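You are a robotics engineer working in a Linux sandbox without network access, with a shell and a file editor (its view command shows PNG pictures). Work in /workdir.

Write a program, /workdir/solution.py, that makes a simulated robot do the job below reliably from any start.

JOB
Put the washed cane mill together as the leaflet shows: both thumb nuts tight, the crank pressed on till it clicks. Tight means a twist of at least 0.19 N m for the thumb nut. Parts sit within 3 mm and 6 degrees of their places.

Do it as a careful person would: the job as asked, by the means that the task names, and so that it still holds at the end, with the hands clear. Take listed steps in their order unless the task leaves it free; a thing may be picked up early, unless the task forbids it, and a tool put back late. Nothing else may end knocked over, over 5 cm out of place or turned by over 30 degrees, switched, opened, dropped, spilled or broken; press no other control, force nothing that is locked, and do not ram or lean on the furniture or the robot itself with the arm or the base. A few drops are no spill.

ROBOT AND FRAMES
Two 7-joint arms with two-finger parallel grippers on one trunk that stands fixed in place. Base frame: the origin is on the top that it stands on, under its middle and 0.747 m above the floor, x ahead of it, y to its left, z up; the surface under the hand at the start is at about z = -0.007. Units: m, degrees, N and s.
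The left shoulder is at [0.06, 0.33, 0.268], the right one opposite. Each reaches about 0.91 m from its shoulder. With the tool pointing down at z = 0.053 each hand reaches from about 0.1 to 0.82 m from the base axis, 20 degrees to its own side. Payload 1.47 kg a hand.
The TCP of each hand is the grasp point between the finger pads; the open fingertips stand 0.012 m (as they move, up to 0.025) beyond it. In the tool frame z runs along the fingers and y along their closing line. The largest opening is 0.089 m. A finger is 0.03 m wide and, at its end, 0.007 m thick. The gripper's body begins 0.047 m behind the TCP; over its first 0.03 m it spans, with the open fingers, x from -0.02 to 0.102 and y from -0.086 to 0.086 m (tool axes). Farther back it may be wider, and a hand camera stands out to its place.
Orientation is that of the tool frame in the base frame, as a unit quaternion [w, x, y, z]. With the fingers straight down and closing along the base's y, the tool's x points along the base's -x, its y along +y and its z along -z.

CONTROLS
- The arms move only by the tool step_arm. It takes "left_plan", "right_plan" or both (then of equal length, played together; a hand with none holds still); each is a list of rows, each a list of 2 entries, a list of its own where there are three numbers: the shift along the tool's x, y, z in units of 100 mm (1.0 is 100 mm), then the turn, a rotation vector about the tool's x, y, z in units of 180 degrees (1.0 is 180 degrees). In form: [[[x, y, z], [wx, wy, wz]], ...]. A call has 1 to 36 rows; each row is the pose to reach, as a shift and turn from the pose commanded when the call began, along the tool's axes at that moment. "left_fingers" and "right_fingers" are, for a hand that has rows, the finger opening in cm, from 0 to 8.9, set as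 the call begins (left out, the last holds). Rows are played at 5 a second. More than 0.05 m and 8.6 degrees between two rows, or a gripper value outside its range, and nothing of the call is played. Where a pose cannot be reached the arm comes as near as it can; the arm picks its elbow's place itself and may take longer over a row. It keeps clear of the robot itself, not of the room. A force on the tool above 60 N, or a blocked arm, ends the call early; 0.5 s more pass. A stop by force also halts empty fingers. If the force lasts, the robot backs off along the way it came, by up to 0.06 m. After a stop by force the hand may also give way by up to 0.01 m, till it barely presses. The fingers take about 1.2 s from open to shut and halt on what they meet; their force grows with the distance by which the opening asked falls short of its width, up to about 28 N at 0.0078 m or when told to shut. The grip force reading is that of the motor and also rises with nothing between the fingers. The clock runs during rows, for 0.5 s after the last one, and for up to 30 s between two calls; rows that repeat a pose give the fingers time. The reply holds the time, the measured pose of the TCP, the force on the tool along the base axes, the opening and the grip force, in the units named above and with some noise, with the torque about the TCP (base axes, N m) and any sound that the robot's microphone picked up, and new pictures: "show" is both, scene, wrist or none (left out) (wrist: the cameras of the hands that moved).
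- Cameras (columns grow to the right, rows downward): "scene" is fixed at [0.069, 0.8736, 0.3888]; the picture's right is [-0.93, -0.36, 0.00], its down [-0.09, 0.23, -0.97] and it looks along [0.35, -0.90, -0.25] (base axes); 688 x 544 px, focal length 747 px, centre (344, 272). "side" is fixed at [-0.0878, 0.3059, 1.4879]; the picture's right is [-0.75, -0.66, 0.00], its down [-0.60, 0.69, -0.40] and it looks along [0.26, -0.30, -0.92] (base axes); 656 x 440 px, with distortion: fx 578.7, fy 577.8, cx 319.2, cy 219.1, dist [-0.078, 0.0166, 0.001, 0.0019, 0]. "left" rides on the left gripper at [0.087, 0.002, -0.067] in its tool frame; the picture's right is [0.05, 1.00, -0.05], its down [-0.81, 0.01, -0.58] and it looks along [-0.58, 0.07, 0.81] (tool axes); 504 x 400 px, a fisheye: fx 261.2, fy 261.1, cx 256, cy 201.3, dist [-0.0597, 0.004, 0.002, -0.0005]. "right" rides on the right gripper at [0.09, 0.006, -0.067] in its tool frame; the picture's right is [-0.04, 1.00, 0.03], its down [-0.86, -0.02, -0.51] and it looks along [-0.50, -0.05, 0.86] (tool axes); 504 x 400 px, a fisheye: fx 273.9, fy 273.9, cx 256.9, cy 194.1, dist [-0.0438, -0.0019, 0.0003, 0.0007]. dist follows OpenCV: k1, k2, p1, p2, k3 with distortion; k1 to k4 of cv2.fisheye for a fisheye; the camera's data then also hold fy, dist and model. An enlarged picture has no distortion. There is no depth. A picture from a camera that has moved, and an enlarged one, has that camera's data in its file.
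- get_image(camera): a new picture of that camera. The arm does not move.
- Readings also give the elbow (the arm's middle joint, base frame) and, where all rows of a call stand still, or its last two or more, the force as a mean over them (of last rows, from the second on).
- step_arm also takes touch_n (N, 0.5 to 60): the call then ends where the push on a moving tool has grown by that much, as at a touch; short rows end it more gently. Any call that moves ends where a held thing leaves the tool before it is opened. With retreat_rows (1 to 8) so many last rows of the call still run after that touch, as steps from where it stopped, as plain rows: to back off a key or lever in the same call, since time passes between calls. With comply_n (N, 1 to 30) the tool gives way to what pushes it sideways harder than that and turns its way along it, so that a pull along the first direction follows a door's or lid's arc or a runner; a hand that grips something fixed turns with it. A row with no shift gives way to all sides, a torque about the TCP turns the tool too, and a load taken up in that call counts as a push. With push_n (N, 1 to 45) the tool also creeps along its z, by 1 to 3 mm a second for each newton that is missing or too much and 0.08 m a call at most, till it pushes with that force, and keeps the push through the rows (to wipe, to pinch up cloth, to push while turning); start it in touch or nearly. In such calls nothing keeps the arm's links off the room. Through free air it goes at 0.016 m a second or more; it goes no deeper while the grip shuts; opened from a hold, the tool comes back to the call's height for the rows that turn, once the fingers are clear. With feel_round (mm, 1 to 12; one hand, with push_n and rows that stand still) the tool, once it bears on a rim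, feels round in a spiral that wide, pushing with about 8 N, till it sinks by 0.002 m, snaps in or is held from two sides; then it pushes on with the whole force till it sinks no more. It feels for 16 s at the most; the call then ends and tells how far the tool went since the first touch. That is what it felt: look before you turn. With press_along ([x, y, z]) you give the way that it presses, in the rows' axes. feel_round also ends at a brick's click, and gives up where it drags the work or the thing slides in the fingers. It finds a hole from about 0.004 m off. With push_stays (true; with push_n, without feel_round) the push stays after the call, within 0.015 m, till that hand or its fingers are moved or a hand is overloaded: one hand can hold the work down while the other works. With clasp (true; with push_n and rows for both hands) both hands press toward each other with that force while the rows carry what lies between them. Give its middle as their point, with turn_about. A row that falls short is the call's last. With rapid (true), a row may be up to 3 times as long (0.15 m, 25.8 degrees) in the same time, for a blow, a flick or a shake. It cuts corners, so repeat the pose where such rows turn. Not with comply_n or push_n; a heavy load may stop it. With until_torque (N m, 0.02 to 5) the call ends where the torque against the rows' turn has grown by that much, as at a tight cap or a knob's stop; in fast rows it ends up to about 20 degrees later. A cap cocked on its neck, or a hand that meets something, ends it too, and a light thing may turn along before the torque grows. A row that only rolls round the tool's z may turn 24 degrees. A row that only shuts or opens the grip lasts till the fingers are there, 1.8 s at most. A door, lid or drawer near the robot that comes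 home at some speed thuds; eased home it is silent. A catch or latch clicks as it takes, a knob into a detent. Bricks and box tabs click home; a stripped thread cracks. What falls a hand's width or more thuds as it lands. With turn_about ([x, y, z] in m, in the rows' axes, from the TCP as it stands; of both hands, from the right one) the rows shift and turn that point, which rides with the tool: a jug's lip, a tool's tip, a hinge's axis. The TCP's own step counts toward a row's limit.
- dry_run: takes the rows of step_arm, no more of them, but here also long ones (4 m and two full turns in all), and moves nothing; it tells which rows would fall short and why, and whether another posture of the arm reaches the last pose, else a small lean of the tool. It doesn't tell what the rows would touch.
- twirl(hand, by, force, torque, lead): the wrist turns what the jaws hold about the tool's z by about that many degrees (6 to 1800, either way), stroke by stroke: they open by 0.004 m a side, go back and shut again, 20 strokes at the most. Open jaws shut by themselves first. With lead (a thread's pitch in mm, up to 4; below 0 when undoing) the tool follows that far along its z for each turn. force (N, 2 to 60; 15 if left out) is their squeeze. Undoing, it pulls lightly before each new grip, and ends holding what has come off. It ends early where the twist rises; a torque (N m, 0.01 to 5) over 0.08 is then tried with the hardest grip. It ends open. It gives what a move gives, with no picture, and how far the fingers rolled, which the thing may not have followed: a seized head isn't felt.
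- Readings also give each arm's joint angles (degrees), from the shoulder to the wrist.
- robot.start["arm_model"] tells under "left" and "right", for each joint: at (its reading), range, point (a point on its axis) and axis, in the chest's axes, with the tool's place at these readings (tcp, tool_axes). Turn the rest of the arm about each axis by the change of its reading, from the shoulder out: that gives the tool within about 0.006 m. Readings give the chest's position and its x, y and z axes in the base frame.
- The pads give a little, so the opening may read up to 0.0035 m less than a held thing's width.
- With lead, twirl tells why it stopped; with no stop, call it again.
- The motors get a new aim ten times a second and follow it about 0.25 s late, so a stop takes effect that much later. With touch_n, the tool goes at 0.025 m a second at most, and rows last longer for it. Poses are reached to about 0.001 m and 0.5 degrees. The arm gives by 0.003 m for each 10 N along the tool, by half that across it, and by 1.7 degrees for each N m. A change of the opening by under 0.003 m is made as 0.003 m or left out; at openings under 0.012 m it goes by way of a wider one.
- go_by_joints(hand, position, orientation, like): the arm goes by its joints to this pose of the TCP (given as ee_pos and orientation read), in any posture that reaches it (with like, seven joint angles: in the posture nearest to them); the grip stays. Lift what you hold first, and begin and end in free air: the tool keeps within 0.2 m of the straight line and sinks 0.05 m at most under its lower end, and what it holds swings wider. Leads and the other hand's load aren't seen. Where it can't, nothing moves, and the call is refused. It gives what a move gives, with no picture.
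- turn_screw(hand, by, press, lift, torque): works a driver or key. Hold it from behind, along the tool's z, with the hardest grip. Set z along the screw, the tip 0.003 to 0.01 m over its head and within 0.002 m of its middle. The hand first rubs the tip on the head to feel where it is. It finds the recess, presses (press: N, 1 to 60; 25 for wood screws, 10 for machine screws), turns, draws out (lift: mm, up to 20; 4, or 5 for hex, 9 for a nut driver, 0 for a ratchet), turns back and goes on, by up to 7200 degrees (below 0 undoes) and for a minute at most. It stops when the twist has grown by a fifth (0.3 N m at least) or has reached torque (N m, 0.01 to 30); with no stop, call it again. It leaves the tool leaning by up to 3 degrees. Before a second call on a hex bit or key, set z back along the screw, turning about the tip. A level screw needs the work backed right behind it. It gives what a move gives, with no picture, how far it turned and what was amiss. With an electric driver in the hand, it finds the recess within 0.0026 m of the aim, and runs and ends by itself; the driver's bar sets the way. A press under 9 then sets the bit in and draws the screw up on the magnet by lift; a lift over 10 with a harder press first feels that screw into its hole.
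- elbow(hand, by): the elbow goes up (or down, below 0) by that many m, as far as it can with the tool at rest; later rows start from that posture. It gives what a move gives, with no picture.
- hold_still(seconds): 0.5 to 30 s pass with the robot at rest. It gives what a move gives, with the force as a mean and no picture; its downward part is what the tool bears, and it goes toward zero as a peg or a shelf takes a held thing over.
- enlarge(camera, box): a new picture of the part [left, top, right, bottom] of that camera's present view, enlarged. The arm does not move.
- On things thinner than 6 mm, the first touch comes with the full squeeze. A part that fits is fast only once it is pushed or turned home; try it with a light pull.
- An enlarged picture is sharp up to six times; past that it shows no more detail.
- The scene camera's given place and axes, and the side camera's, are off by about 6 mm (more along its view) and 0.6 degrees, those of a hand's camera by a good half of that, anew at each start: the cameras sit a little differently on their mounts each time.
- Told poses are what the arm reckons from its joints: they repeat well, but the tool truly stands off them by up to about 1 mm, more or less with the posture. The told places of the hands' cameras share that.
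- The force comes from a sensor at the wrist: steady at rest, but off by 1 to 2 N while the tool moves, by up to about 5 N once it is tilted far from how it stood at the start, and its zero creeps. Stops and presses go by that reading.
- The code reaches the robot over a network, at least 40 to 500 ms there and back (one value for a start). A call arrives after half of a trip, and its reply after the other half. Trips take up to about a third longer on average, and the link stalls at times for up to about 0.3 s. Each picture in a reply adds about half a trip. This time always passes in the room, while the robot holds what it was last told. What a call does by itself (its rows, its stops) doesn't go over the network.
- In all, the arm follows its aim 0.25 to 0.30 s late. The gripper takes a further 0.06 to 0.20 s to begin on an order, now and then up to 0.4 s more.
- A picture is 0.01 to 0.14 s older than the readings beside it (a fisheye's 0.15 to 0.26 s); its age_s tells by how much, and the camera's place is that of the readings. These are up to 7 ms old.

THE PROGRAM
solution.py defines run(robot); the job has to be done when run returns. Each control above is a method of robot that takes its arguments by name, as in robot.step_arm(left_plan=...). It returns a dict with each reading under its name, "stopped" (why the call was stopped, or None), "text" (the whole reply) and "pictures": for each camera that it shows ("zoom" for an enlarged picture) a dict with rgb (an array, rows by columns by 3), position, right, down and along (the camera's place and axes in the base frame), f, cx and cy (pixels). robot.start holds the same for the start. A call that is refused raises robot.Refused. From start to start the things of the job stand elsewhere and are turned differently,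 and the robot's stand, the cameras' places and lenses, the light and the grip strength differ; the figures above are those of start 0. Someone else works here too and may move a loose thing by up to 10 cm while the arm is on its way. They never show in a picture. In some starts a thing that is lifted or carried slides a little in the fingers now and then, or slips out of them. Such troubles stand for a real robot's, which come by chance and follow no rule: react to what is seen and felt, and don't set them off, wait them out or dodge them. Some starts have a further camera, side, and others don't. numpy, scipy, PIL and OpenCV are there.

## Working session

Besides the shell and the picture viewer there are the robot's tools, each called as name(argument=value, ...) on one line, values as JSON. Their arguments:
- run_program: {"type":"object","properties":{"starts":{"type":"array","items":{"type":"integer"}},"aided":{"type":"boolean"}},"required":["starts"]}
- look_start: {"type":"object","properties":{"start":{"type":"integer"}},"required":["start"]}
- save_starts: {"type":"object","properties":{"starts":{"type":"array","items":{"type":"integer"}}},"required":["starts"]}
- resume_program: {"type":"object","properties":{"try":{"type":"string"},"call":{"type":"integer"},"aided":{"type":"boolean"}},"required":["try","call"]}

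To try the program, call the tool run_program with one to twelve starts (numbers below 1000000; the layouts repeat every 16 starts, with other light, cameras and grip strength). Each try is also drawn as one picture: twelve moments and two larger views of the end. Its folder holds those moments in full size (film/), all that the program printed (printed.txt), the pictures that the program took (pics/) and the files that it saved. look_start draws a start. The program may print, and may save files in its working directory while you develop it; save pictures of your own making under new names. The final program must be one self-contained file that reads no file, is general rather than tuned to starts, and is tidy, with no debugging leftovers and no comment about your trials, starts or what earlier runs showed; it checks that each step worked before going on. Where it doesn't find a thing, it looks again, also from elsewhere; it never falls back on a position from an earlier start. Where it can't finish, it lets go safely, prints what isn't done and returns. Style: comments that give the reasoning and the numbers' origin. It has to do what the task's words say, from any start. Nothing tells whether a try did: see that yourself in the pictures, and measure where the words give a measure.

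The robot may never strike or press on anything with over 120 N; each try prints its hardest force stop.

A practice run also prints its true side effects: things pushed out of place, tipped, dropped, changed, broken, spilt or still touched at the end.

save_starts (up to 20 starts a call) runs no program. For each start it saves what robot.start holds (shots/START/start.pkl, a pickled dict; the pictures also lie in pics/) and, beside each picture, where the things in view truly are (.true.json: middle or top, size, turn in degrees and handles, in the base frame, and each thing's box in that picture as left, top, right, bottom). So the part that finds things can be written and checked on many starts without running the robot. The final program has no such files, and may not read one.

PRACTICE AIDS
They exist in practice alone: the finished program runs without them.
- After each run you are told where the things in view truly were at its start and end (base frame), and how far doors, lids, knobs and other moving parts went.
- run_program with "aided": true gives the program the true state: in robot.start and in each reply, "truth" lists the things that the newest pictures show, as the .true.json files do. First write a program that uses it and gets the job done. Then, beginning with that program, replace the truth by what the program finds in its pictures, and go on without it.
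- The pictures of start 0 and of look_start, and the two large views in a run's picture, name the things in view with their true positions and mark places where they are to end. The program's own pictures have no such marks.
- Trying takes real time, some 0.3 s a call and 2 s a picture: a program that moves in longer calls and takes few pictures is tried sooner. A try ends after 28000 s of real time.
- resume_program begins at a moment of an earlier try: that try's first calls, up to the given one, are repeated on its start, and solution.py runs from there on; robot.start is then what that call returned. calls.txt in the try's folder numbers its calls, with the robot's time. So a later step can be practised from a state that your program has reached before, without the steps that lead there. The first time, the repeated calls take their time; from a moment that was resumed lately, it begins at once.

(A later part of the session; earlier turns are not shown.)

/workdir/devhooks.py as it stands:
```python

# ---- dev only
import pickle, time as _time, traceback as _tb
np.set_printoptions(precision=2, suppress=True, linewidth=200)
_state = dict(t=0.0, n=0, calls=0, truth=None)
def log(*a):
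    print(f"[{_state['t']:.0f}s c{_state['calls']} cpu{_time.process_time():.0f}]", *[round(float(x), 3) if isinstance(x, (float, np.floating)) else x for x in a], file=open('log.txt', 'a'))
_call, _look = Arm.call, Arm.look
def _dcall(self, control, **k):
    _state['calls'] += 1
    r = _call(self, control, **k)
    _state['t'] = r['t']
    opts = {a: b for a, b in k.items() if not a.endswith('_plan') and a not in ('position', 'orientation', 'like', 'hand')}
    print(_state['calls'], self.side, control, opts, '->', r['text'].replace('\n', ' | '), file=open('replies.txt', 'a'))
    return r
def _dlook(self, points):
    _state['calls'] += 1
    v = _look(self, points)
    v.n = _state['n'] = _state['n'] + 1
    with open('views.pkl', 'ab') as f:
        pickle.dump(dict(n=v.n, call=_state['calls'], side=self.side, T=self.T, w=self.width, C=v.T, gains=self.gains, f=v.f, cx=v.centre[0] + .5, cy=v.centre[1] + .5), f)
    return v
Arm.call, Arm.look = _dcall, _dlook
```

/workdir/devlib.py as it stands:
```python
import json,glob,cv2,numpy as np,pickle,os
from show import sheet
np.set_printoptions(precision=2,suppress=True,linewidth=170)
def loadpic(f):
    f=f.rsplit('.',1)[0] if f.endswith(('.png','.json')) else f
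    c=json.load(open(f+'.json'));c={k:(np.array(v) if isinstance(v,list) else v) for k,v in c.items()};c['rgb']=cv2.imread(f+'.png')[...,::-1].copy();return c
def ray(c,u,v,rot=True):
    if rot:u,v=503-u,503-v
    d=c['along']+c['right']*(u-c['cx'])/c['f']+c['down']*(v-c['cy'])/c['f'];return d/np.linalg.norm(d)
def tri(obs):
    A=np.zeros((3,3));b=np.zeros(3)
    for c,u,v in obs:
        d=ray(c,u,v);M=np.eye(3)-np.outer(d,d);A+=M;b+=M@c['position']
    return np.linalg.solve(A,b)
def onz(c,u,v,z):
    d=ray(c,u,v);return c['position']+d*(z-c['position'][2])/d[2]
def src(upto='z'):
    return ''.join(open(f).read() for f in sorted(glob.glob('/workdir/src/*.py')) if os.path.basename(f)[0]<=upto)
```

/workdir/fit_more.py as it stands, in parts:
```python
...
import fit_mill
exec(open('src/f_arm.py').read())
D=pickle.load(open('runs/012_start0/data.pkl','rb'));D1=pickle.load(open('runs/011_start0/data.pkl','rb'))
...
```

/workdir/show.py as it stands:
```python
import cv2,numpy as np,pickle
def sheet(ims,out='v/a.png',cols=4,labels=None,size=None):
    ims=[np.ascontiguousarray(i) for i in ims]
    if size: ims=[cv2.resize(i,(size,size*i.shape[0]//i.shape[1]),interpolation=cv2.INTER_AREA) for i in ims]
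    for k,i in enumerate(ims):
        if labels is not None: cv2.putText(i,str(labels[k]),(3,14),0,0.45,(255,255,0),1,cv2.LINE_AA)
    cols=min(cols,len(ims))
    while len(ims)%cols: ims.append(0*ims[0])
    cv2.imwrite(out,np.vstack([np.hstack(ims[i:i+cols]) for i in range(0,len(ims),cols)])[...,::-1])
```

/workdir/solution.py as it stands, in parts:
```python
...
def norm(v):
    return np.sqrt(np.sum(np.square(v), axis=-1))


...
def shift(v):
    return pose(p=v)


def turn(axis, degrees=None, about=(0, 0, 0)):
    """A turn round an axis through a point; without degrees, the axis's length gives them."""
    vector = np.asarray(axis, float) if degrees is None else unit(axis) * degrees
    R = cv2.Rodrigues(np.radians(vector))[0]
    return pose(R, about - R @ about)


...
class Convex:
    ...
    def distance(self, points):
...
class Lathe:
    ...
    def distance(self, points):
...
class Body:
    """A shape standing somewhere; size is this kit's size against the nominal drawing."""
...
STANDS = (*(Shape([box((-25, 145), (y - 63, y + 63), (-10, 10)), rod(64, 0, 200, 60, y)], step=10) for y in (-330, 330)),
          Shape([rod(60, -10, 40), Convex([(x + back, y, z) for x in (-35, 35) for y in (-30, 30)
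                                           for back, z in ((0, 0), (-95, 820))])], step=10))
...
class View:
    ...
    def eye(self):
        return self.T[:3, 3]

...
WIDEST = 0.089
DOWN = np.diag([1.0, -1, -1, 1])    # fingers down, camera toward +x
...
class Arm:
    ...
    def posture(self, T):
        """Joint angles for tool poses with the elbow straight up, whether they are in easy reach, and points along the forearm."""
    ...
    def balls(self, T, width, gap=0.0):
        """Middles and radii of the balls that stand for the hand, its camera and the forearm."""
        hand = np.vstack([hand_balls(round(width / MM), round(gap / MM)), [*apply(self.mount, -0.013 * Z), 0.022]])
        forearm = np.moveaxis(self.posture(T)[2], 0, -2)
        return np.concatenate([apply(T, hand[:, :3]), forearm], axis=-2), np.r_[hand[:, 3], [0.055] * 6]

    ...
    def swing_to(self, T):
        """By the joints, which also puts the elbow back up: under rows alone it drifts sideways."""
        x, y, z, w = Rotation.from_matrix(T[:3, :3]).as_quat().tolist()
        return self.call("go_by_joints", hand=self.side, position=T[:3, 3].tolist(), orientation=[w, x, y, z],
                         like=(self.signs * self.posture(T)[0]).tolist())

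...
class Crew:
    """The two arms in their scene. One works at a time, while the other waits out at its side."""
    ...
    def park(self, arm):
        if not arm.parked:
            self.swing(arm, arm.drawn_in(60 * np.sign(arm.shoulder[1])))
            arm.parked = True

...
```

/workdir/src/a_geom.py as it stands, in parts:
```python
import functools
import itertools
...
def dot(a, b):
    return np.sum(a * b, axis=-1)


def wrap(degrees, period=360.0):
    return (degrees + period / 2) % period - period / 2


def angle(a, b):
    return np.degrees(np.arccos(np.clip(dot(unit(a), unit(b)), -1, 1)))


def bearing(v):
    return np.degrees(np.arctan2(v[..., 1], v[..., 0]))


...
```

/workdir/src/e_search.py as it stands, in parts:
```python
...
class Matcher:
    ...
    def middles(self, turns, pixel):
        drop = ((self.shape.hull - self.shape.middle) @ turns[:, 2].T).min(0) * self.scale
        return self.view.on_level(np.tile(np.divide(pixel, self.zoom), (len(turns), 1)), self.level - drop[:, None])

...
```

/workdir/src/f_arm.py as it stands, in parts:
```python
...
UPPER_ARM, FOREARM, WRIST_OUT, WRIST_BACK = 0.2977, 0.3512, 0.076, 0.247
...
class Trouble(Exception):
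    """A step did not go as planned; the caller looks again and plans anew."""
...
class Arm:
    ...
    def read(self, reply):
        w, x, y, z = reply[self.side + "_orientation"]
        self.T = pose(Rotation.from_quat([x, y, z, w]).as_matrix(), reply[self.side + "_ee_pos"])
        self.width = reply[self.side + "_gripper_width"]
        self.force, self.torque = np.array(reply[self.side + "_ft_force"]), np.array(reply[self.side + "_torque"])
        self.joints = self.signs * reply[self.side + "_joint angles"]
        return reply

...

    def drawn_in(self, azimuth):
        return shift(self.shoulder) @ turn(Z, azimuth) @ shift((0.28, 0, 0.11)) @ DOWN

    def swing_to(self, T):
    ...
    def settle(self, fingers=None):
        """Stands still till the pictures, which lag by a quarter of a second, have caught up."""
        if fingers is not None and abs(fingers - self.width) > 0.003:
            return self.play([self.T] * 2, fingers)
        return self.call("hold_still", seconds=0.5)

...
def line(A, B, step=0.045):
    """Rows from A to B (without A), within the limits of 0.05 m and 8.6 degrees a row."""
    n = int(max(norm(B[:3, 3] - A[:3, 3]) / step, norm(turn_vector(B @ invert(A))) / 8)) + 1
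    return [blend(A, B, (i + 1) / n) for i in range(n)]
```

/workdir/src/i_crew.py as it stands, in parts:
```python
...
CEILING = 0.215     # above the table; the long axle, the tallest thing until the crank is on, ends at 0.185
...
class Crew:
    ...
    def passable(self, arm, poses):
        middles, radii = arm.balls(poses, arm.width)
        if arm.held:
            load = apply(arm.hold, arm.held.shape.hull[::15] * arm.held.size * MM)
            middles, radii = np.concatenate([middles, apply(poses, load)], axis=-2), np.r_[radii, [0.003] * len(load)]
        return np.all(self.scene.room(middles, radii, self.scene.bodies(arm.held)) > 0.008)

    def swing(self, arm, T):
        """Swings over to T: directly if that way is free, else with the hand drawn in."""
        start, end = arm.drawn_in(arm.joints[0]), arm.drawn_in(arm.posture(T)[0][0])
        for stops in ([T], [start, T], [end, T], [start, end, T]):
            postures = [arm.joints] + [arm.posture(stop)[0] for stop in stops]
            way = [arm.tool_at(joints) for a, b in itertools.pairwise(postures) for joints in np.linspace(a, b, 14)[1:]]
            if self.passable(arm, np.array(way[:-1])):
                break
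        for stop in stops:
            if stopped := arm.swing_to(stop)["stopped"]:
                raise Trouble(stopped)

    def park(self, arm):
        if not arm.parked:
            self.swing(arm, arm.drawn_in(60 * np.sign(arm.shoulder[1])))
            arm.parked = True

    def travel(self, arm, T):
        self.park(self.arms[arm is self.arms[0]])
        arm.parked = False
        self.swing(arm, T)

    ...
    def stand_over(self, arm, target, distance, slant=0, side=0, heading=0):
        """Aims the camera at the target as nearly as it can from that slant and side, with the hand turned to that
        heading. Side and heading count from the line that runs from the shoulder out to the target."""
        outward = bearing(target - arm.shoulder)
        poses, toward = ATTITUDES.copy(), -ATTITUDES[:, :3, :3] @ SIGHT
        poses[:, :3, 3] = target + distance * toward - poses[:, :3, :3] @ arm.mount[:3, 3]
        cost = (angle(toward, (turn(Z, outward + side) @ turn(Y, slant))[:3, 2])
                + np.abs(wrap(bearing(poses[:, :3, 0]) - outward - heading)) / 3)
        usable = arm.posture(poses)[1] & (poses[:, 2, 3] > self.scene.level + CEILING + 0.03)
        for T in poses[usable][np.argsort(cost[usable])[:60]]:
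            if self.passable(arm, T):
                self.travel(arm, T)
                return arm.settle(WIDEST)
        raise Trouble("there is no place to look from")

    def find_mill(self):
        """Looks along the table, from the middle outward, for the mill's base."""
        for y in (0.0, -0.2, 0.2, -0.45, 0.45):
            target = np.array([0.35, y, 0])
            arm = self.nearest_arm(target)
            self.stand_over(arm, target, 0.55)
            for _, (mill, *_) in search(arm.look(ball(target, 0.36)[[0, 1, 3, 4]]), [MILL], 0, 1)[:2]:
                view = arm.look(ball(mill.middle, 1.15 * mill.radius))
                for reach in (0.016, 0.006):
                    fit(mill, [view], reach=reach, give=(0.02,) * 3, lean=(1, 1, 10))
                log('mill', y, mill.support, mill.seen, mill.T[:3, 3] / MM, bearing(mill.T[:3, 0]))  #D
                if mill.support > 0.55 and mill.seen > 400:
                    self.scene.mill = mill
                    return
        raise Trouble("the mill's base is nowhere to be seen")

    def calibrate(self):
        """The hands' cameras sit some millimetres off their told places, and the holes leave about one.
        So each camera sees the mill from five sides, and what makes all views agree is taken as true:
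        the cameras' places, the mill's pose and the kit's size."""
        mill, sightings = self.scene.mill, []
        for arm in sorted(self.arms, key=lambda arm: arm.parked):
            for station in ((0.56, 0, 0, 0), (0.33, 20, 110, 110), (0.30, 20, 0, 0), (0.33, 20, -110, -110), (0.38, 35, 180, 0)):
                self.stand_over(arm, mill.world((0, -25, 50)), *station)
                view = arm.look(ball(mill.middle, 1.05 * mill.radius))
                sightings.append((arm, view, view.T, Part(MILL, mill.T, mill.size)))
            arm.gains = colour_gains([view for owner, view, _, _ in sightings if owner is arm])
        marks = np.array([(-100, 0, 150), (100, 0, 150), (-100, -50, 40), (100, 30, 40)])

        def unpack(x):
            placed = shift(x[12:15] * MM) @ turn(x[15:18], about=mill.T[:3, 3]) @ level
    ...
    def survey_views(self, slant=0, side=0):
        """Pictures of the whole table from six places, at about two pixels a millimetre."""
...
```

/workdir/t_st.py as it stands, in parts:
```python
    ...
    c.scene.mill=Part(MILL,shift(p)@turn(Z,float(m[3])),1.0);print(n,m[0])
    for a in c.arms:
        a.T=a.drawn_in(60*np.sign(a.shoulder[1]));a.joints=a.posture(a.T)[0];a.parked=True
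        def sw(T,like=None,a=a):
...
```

```bash
cd /workdir && export OPENBLAS_NUM_THREADS=1 && sed -i 's/^    for a in c.arms:$/    for a in c.arms: a.parked=True\n    for a in c.arms:/' t_st.py && python3 t_st.py 4 27 5
```

```text
4 mill 0.0 0.799 1186 [357.24 173.13   2.85] -104.689
   left [ -6. -41.  -0. 107. -16. 102.  49.] dev 0.07 sink 0.0 tilt 20.0
   left [ -35.  -38.   -0.  139.    6.   77. -112.] dev 0.02 sink 0.0 tilt 7.0
   left [-29. -39.  -0. 145.  -0.  69.   1.] dev 0.0 sink 0.0 tilt 5.0
   left [-23. -38.  -0. 139.  -7.  77. 115.] dev 0.0 sink 0.0 tilt 7.0
   left [ 71. -57.  -0. 161. -38. 110. 129.] dev 0.02 sink 0.006 tilt 50.0
   left [ 16.   7.   0.  83. -15. 112. -60.] dev 0.07 sink 0.0 tilt 26.0
   left [-76.   5.   0.  86.  15. 112.  60.] dev 0.08 sink 0.008 tilt 26.0
    (0.26, 15, 0, 0) there is no place to look from
   left [ 60. -37.  -0. 125.   0.  92.   0.] dev 0.19 sink 0.0 tilt 0.0
   right [63.  0.  0. 74. -1. 86.  3.] dev 0.23 sink 0.0 tilt 20.0
   right [  59.   14.    0.   89.    6.   75. -108.] dev 0.01 sink 0.0 tilt 7.0
   right [62. 15.  0. 92. -0. 68.  2.] dev 0.0 sink 0.0 tilt 5.0
   right [ 65.  15.   0.  87.  -6.  76. 112.] dev 0.0 sink 0.0 tilt 7.0
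   right [ 41. -35.  -0. 155.  62.  36. -77.] dev 0.03 sink 0.0 tilt 49.0
   right [  82.   12.    0.   69.  -10.   98. -100.] dev 0.02 sink 0.0 tilt 10.0
   right [ 24.  -4.  -0. 100.  26.  81.  68.] dev 0.03 sink 0.0 tilt 26.0
    (0.26, 15, 0, 0) there is no place to look from
27 mill 0.0 0.737 1188 [ 309.49 -209.22   25.02] -93.785
   left [-70.   6.   0.  63.   3.  92.  -9.] dev 0.25 sink 0.0 tilt 20.0
   left [ -68.   33.    0.   54.    3.   98. -112.] dev 0.01 sink 0.0 tilt 7.0
   left [-64.  17.   0.  86.  -5.  73.  12.] dev 0.0 sink 0.0 tilt 7.0
   left [-66.  24.   0.  70.  -4.  88. 114.] dev 0.0 sink 0.0 tilt 5.0
   left [-70. -48.  -0. 166.  32.  15. -38.] dev 0.06 sink 0.0 tilt 50.0
   left [-29.  27.   0.  57. -29. 101. -37.] dev 0.01 sink 0.0 tilt 29.0
   left [-88.  23.   0.  48.  11. 108.  96.] dev 0.04 sink 0.0 tilt 10.0
    (0.26, 15, 0, 0) there is no place to look from
   left [ 60. -37.  -0. 125.   0.  92.   0.] dev 0.31 sink 0.0 tilt 0.0
   right [  9. -22.  -0.  86.  10. 112. -16.] dev 0.07 sink 0.0 tilt 10.0
   right [  21.  -50.   -0.  142.    6.   87. -115.] dev 0.01 sink 0.0 tilt 7.0
   right [ 29. -51.  -0. 148.   0.  79.  -1.] dev 0.0 sink 0.0 tilt 5.0
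   right [ 36. -50.  -0. 142.  -6.  86. 112.] dev 0.0 sink 0.0 tilt 7.0
   right [ 36. -37.  -0. 125.   0.  92.   0.] dev 0.0 sink 0.0 tilt 0.0
   right [ -96.  -58.   -0.  155.   28.  124. -133.] dev 0.05 sink 0.0 tilt 49.0
   right [ 78.   5.   0.  82. -12. 120. -71.] dev 0.13 sink 0.0 tilt 29.0
   right [-22.   1.   0.  86.  13. 116.  55.] dev 0.09 sink 0.004 tilt 26.0
    (0.26, 15, 0, 0) there is no place to look from
5 mill 0.0 0.828 1079 [341.51 -56.5   18.64] -99.934
   left [-55. -21.  -0.  92.  -2.  89.   5.] dev 0.17 sink 0.0 tilt 20.0
   left [ -58.   -1.   -0.  104.    4.   80. -119.] dev 0.01 sink 0.0 tilt 5.0
   left [-56.  -9.  -0. 117.  -0.  66.   4.] dev 0.0 sink 0.0 tilt 5.0
   left [-52.  -9.  -0. 113.  -7.  75. 115.] dev 0.0 sink 0.0 tilt 7.0
   left [ -5. -55.  -0. 161. -52.  70.  85.] dev 0.01 sink 0.0 tilt 49.0
   left [-10.  -5.  -0.  96. -24.  98. -71.] dev 0.03 sink 0.0 tilt 25.0
   left [-80.   7.   0.  70.  10. 106.  72.] dev 0.04 sink 0.0 tilt 10.0
    (0.26, 15, 0, 0) there is no place to look from
   left [ 60. -37.  -0. 125.   0.  92.   0.] dev 0.24 sink 0.0 tilt 0.0
   right [ 49. -34.  -0. 101.  -1.  93.   3.] dev 0.13 sink 0.0 tilt 20.0
   right [  47.  -12.   -0.  114.    3.   84. -118.] dev 0.02 sink 0.0 tilt 7.0
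   right [ 52. -24.  -0. 132.  -5.  68.   8.] dev 0.0 sink 0.0 tilt 7.0
   right [ 49. -19.  -0. 121.  -5.  79. 110.] dev 0.0 sink 0.0 tilt 5.0
   right [-27. -57.  -0. 159.  46.  92. -88.] dev 0.01 sink 0.002 tilt 48.0
   right [ 94.  13.   0.  74. -19. 117. -87.] dev 0.06 sink 0.0 tilt 29.0
   right [ -5.  -7.  -0.  97.  21. 104.  58.] dev 0.08 sink 0.009 tilt 25.0
    (0.26, 15, 0, 0) there is no place to look from
```

```bash
cd /workdir && export OPENBLAS_NUM_THREADS=1 && cat > p_self.py <<'E'
def run(robot):
    c=Crew(robot)
    for a in sorted(c.arms,key=lambda a:-a.T[1,3]*np.sign(a.shoulder[1])): c.park(a)
    seed=int(abs(robot.start['left_ee_pos'][0])*1e4);rng=np.random.default_rng(seed);out=[]
    pole=Body(STANDS[2],np.eye(4))
    for a in c.arms:
        n=0;sg=np.sign(a.shoulder[1])
        while n<70:
            T=shift((rng.uniform(0,0.35),sg*rng.uniform(-.3,.6),rng.uniform(.24,.42)))@turn(Z,rng.uniform(0,360))@turn(Y,rng.uniform(0,55))@turn(Z,rng.uniform(0,360))@DOWN
            j,ok,f=a.posture(T)
            if not ok: continue
            m,r=a.balls(T,WIDEST)
            dp=(pole.distance(m,1)-r).min()
            up=np.linspace(a.shoulder,f[-1],8);ds=(norm(m[:-6,None]-up).min(1)-r[:-6]-0.06).min()
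            if not (-0.01<(dp if n%2 else ds)<0.09 and (ds if n%2 else dp)>0.09):continue
            n+=1;j0=a.joints
            try: o=a.swing_to(T);res=o['stopped'] or 'ok'
            except Trouble as e: res=str(e)
            out.append(dict(side=a.side,T=T,j=j,j0=j0,got=a.joints,dp=dp,ds=ds,res=res,err=norm(a.T[:3,3]-T[:3,3])))
            pickle.dump(out,open('self.pkl','wb'))
        a.parked=False;c.park(a)
E
cat > devtail.py <<'E'

_run = run
def run(robot):
    try:
        _run(robot)
    except Exception:
        log('CRASH', _tb.format_exc()); print('CRASH')
E
cat src/*.py devhooks.py p_self.py devtail.py > solution.py && python3 -c "import solution"
```

```text
(no output)
```

run_program(starts=[0,2], aided=true)

```text
start 0: the program ran to its end; ended at 410 s after 144 calls; force stops 0; side effects: none; picture: runs/015_start0/film.png
truly, at the start (base frame, m): short-axle roller middle [0.48, -0.138, 0.051], turned -14.0 degrees; long-axle roller middle [0.346, 0.36, 0.063], turned -150.0 degrees; short-axle roller middle [0.139, -0.002, 0.051], turned -66.0 degrees; flanged bush middle [0.22, -0.025, 0.003], turned -8.0 degrees; flanged bush middle [0.244, -0.084, 0.003], turned -116.0 degrees; flanged bush middle [0.543, -0.065, 0.003], turned 47.0 degrees; flanged bush middle [0.424, -0.05, 0.003], turned -96.0 degrees; flanged bush middle [0.48, 0.319, 0.003], turned 169.0 degrees; flanged bush middle [0.585, 0.104, 0.003], turned 61.0 degrees; mill top plate middle [0.201, -0.431, 0.014], turned -91.0 degrees; feed plate middle [0.333, -0.521, 0.035], turned -94.0 degrees; juice chute middle [0.407, -0.664, 0.002], turned -176.0 degrees; tasting cup middle [0.444, -0.415, 0.008], turned -5.0 degrees; juice strainer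 middle [0.276, -0.66, 0.002], turned -48.0 degrees; thumb nut middle [0.351, -0.389, 0.006], turned -127.0 degrees; thumb nut middle [0.429, -0.552, 0.001], turned -20.0 degrees
truly, at the end (base frame, m): short-axle roller middle [0.48, -0.138, 0.051], turned -14.0 degrees; long-axle roller middle [0.346, 0.36, 0.063], turned -150.0 degrees; short-axle roller middle [0.139, -0.002, 0.051], turned -66.0 degrees; flanged bush middle [0.22, -0.025, 0.003], turned -8.0 degrees; flanged bush middle [0.244, -0.084, 0.003], turned -116.0 degrees; flanged bush middle [0.543, -0.065, 0.003], turned 47.0 degrees; flanged bush middle [0.424, -0.05, 0.003], turned -96.0 degrees; flanged bush middle [0.48, 0.319, 0.003], turned 169.0 degrees; flanged bush middle [0.585, 0.104, 0.003], turned 61.0 degrees; mill top plate middle [0.201, -0.431, 0.014], turned -91.0 degrees; feed plate middle [0.333, -0.521, 0.035], turned -94.0 degrees; juice chute middle [0.407, -0.664, 0.002], turned -176.0 degrees; tasting cup middle [0.444, -0.415, 0.008], turned -5.0 degrees; juice strainer middle [0.276, -0.66, 0.002], turned -48.0 degrees; thumb nut middle [0.351, -0.389, 0.006], turned -127.0 degrees; thumb nut middle [0.429, -0.552, 0.001], turned -20.0 degrees

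start 2: the program ran to its end; ended at 407 s after 144 calls; force stops 0; side effects: none; picture: runs/015_start2/film.png
truly, at the start (base frame, m): short-axle roller middle [0.458, 0.131, 0.054], turned 17.0 degrees; long-axle roller middle [0.145, 0.492, 0.066], turned 164.0 degrees; short-axle roller middle [0.426, 0.671, 0.025], turned -174.0 degrees; flanged bush middle [0.53, 0.291, 0.007], turned 176.0 degrees; flanged bush middle [0.571, 0.348, 0.007], turned 29.0 degrees; flanged bush middle [0.321, 0.394, 0.013], turned -143.0 degrees; flanged bush middle [0.452, 0.28, 0.007], turned 107.0 degrees; flanged bush middle [0.493, 0.345, 0.007], turned 115.0 degrees; flanged bush middle [0.195, 0.17, 0.007], turned -81.0 degrees; mill top plate middle [0.273, -0.123, 0.018], turned -85.0 degrees; feed plate middle [0.377, -0.21, 0.038], turned -76.0 degrees; juice chute middle [0.182, -0.109, 0.006], turned 123.0 degrees; tasting cup middle [0.459, -0.39, 0.013], turned 72.0 degrees; juice strainer middle [0.347, -0.366, 0.006], turned -2.0 degrees; thumb nut middle [0.381, 0.048, 0.006], turned 158.0 degrees; thumb nut middle [0.431, 0.205, 0.005], turned 84.0 degrees
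truly, at the end (base frame, m): short-axle roller middle [0.458, 0.131, 0.054], turned 17.0 degrees; long-axle roller middle [0.145, 0.492, 0.066], turned 164.0 degrees; short-axle roller middle [0.426, 0.671, 0.025], turned -174.0 degrees; flanged bush middle [0.53, 0.291, 0.007], turned 176.0 degrees; flanged bush middle [0.571, 0.348, 0.007], turned 29.0 degrees; flanged bush middle [0.321, 0.394, 0.013], turned -143.0 degrees; flanged bush middle [0.452, 0.28, 0.007], turned 107.0 degrees; flanged bush middle [0.493, 0.345, 0.007], turned 115.0 degrees; flanged bush middle [0.195, 0.17, 0.007], turned -81.0 degrees; mill top plate middle [0.273, -0.123, 0.018], turned -85.0 degrees; feed plate middle [0.377, -0.21, 0.038], turned -76.0 degrees; juice chute middle [0.182, -0.109, 0.006], turned 123.0 degrees; tasting cup middle [0.459, -0.39, 0.013], turned 72.0 degrees; juice strainer middle [0.347, -0.366, 0.006], turned -2.0 degrees; thumb nut middle [0.381, 0.048, 0.006], turned 158.0 degrees; thumb nut middle [0.431, 0.205, 0.005], turned 84.0 degrees
```

```bash
cd /workdir && cat runs/015_*/log.txt; python3 -c "
from devlib import *
D=sum((pickle.load(open(f,'rb')) for f in glob.glob('runs/015_*/self.pkl')),[])
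print(len(D),set(d['res'] for d in D))
for k in('dp','ds'):
    S=sorted((d for d in D if d[k]<0.09),key=lambda d:d[k])
    print(k,' '.join(f\"{d[k]*1000:.0f}{'' if d['res']=='ok' and np.abs(d['got']-d['j']).max()<15 else '~' if d['res']=='ok' else 'X'}\" for d in S))
"
```

```text
280 {'ok', 'go_by_joints was refused: it found no way there; nothing moved'}
dp -10X -9 -9X -9X -8 -7 -7 -6 -5X -5 -2X -2X -1X -1 -1 -1X 0 1 2 3 4 4X 5 7 8 11 12 12X 12X 13 14X 16 16 17 17X 17 18 19X 21 21X 22 22 23 23 24X 27X 28 28X 30X 32 35 35 36X 36 37 37 38X 38X 39X 40X 41X 42X 42X 44X 44X 45X 45 46 47X 49 51 51X 52 52 53X 53 53X 54 54X 55 56 57X 57 59 61X 61 62 63 64 64X 64 64 65X 66 66 67 68 68 69 69 69X 71 73 74 75 75X 76 76 77 78 79 79 80 80 80X 81 81 82X 82 82 83X 83 83 83 84 85 85 85 85 86 86 86 87 87 87 87 87 88 89 89
ds -9X -6X -4 -4X -3X -1X -1X -0 1 1 3X 3X 5X 6X 7X 8 8 9 11 18 21 21 23 24 26 26 27 28 29 30 30 32 33 33 34 34 36 38 39X 41 42 42 43 43 43 44 45 45 45 48 48 49 49 52 52 53 53 54 54 55 55 55 55 56 56 56 56 56 57 57 58 58 59 62 62 62 63 63 64 65 65 66 66 67 67 67 67 67 68 68 68 68 68 68 69 69 70 71 72 72 73 73 74 74 74 75 75 75 76 76 76 77 78 78 78 78 79 80 80 82 82 82 83 83 84 84 85 85 85 85 86 86 88 88 88 88 89 89 90 90cat: 'runs/015_*/log.txt': No such file or directory
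```

```bash
cd /workdir && export OPENBLAS_NUM_THREADS=1 && cat > t_self.py <<'E'
from devlib import *
exec(src('f'))
class R: start=pickle.load(open('shots/0/start.pkl','rb'))
A={s:Arm(R,s) for s in('left','right')}
D=sum((pickle.load(open(f,'rb')) for f in glob.glob('runs/015_*/self.pkl')),[])
img=np.zeros((620,1300,3),np.uint8)
for d in D:
    if d['dp']>0.09 : continue
    a=A[d['side']];sg=np.sign(a.shoulder[1]);f=a.posture(d['T'])[2];col=(0,255,0) if d['res']=='ok' else (0,0,255)
    P=lambda p,o:(int(o+300-sg*p[1]*900),int(450-p[0]*900))
    o=0 if d['side']=='left' else 650
    cv2.line(img,P(f[0],o),P(d['T'][:3,3],o),col,1);cv2.circle(img,P(f[0],o),4,col,-1);cv2.circle(img,P([0,0],o),20,(255,255,255));cv2.circle(img,P(a.shoulder,o),20,(255,255,0))
cv2.imwrite('v/a.png',img)
E
python3 t_self.py
```

```text
(no output)
```

View /workdir/v/a.png

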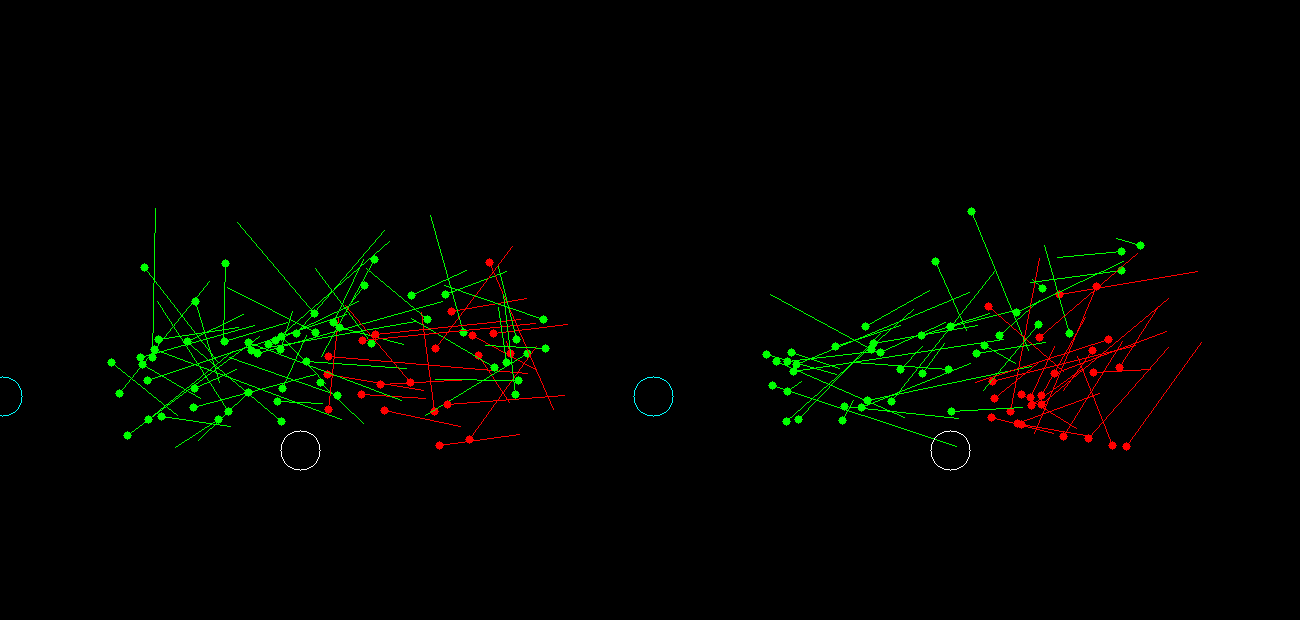

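```bash
cd /workdir && export OPENBLAS_NUM_THREADS=1 && python3 - <<'E'
s=open('src/f_arm.py').read()
s=s.replace('''    def drawn_in(self, azimuth):
        return shift(self.shoulder) @ turn(Z, azimuth) @ shift((0.28, 0, 0.11)) @ DOWN
''','''    def elbow_room(self, middles, radii):
        """The gap that such balls leave to this arm's upper link and to the other arm, which waits upright."""
        hand, upper = middles[..., :-6, :] - self.shoulder, middles[..., -1:, :] - self.shoulder
        along = np.clip(dot(hand, upper) / UPPER_ARM ** 2, 0, 1)
        own = norm(hand - along[..., None] * upper) - radii[:-6] - 0.072
        other = norm(middles[..., :2] - self.shoulder[:2] * [1, -1]) - radii - np.where(middles[..., 2] > 0.15, 0.125, 0.07)
        return np.minimum(own.min(-1), other.min(-1))

    def held_out(self, azimuth, radius):
        return shift(self.shoulder) @ turn(Z, azimuth) @ shift((radius, 0, 0.11)) @ DOWN
''')
open('src/f_arm.py','w').write(s)
s=open('src/i_crew.py').read()
s=s.replace('''        middles, radii = arm.balls(poses, arm.width)
        if arm.held:''','''        middles, radii = arm.balls(poses, arm.width)
        if np.any(arm.elbow_room(middles, radii) < 0):
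            return False
        if arm.held:''')
s=s.replace("arm.drawn_in(arm.joints[0]), arm.drawn_in(arm.posture(T)[0][0])","arm.held_out(arm.joints[0], 0.3), arm.held_out(arm.posture(T)[0][0], 0.3)")
s=s.replace("arm.drawn_in(60 * np.sign(arm.shoulder[1]))","arm.held_out(70 * np.sign(arm.shoulder[1]), 0.42)")
old=s[s.index("        cost = (angle(toward"):s.index("    def find_mill")]
s=s.replace(old,'''        joints, easy, _ = arm.posture(poses)
        cost = (angle(toward, (turn(Z, outward + side) @ turn(Y, slant))[:3, 2]) + np.abs(joints[:, 4]) / 4
                + np.abs(wrap(bearing(poses[:, :3, 0]) - outward - heading)) / 3)
        usable = easy & (poses[:, 2, 3] > self.scene.level + CEILING + 0.03)
        for T in poses[usable][np.argsort(cost[usable])]:
            if self.passable(arm, T):
                with contextlib.suppress(Trouble):
                    self.travel(arm, T)
                    return arm.settle(WIDEST)
        raise Trouble("there is no place to look from")

''')
s=s.replace("((0.56, 0, 0, 0), (0.33, 20, 110, 110), (0.30, 20, 0, 0), (0.33, 20, -110, -110), (0.38, 35, 180, 0))","((0.56, 15, 180, 0), (0.33, 20, 110, 110), (0.30, 20, 0, 0), (0.33, 20, -110, -110), (0.45, 40, -90, 0), (0.45, 40, 90, 0), (0.38, 45, 0, 0), (0.5, 45, 100, 110), (0.5, 45, -100, -110))")
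open('src/i_crew.py','w').write(s)
s=open('src/a_geom.py').read()
s=s.replace("import functools","import contextlib\nimport functools");open('src/a_geom.py','w').write(s)
E
sed -i 's/a.drawn_in(60\*np.sign(a.shoulder\[1\]))/a.held_out(70*np.sign(a.shoulder[1]),.42)/; s/for st in .*/for st in ((0.56, 15, 180, 0), (0.33, 20, 110, 110), (0.30, 20, 0, 0), (0.33, 20, -110, -110), (0.45, 40, -90, 0), (0.45, 40, 90, 0), (0.38, 45, 0, 0), (0.5, 45, 100, 110), (0.5, 45, -100, -110)):/' t_st.py; cat >> t_st.py <<'E'
    for a in c.arms:a.look=lambda p:0
    print('survey');list(c.survey_views())
E
python3 t_st.py 27; python3 t_st.py 1 2 3 4 5 7 8 9 12 13 14 | grep -c "no place"
```

```text
27 mill 0.0 0.737 1188 [ 309.49 -209.22   25.02] -93.785
   left [-68. -34.  -0. 114.  -0.  65.   8.] dev 0.27 sink 0.0 tilt 34.0
   left [ -68.   33.    0.   54.    3.   98. -112.] dev 0.04 sink 0.0 tilt 7.0
   left [-68.  17.   0.  86.   1.  72.  -8.] dev 0.0 sink 0.0 tilt 5.0
   left [-66.  24.   0.  70.  -4.  88. 114.] dev 0.0 sink 0.0 tilt 5.0
   left [-66. -33.  -0. 122.   0.  91.   0.] dev 0.04 sink 0.0 tilt 0.0
   left [-88. -33.  -0. 122.   0.  91.  -0.] dev 0.01 sink 0.0 tilt 0.0
   left [-88. -11.  -0. 107.  25.  67. -32.] dev 0.01 sink 0.0 tilt 30.0
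   left [-88. -33.  -0. 122.   0.  91.  -0.] dev 0.01 sink 0.0 tilt 0.0
   left [-18. -33.  -0. 122.   0.  91.   0.] dev 0.05 sink 0.0 tilt 0.0
   left [-18.  28.   0.  80. -52.  97.  70.] dev 0.02 sink 0.0 tilt 57.0
   left [-67.  24.   0.  63.   1.  89.  -7.] dev 0.03 sink 0.006 tilt 5.0
   left [-29.  27.   0.  57. -29. 101. -37.] dev 0.02 sink 0.0 tilt 29.0
   left [-78. -23.  -0. 110.   2.  73.  91.] dev 0.04 sink 0.0 tilt 21.0
   left [ 70. -11.  -0. 104.   0.  87.   0.] dev 0.3 sink 0.0 tilt 0.0
   right [-60. -41.  -0. 107.  34. 128. -85.] dev 0.03 sink 0.0 tilt 32.0
   right [  21.  -50.   -0.  142.    6.   87. -115.] dev 0.02 sink 0.0 tilt 7.0
   right [ 29. -51.  -0. 148.   0.  79.  -1.] dev 0.0 sink 0.0 tilt 5.0
   right [ 36. -50.  -0. 142.  -6.  86. 112.] dev 0.0 sink 0.0 tilt 7.0
   right [-48.   1.   0. 109.  31. 113. -84.] dev 0.03 sink 0.003 tilt 53.0
   right [ 98. -37.  -0. 125. -28. 105.  44.] dev 0.07 sink 0.001 tilt 31.0
   right [ 29.  10.   0.  88.  -0. 107.  -1.] dev 0.04 sink 0.0 tilt 25.0
   right [ 78.   5.   0.  82. -12. 120. -71.] dev 0.03 sink 0.0 tilt 29.0
   right [-22.   1.   0.  86.  13. 116.  55.] dev 0.09 sink 0.004 tilt 26.0
survey
   right [-70. -11.  -0. 104.   0.  87.  -0.] dev 0.05 sink 0.0 tilt 0.0
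   left [-64. -46.  -0. 116.   6. 105. -17.] dev 0.2 sink 0.0 tilt 7.0
   left [-20. -24.  -0. 109.   2.  75.  -5.] dev 0.04 sink 0.0 tilt 20.0
   left [ 70. -11.  -0. 104.   0.  87.   0.] dev 0.12 sink 0.0 tilt 0.0
   right [ 14. -32.  -0. 116.   0.  77.  -1.] dev 0.11 sink 0.0 tilt 20.0
   right [ 21. -46.  -0. 117.  15. 111. -47.] dev 0.01 sink 0.002 tilt 14.0
   right [-88. -29.  -0. 107.   5.  97. -11.] dev 0.14 sink 0.0 tilt 7.0
   right [-36. -29.  -0. 113.  -3.  76.   9.] dev 0.03 sink 0.002 tilt 20.0
0
```

```bash
cd /workdir && cat src/*.py devhooks.py p_survey.py devtail.py > solution.py && python3 -c "import solution"
```

```text
(no output)
```

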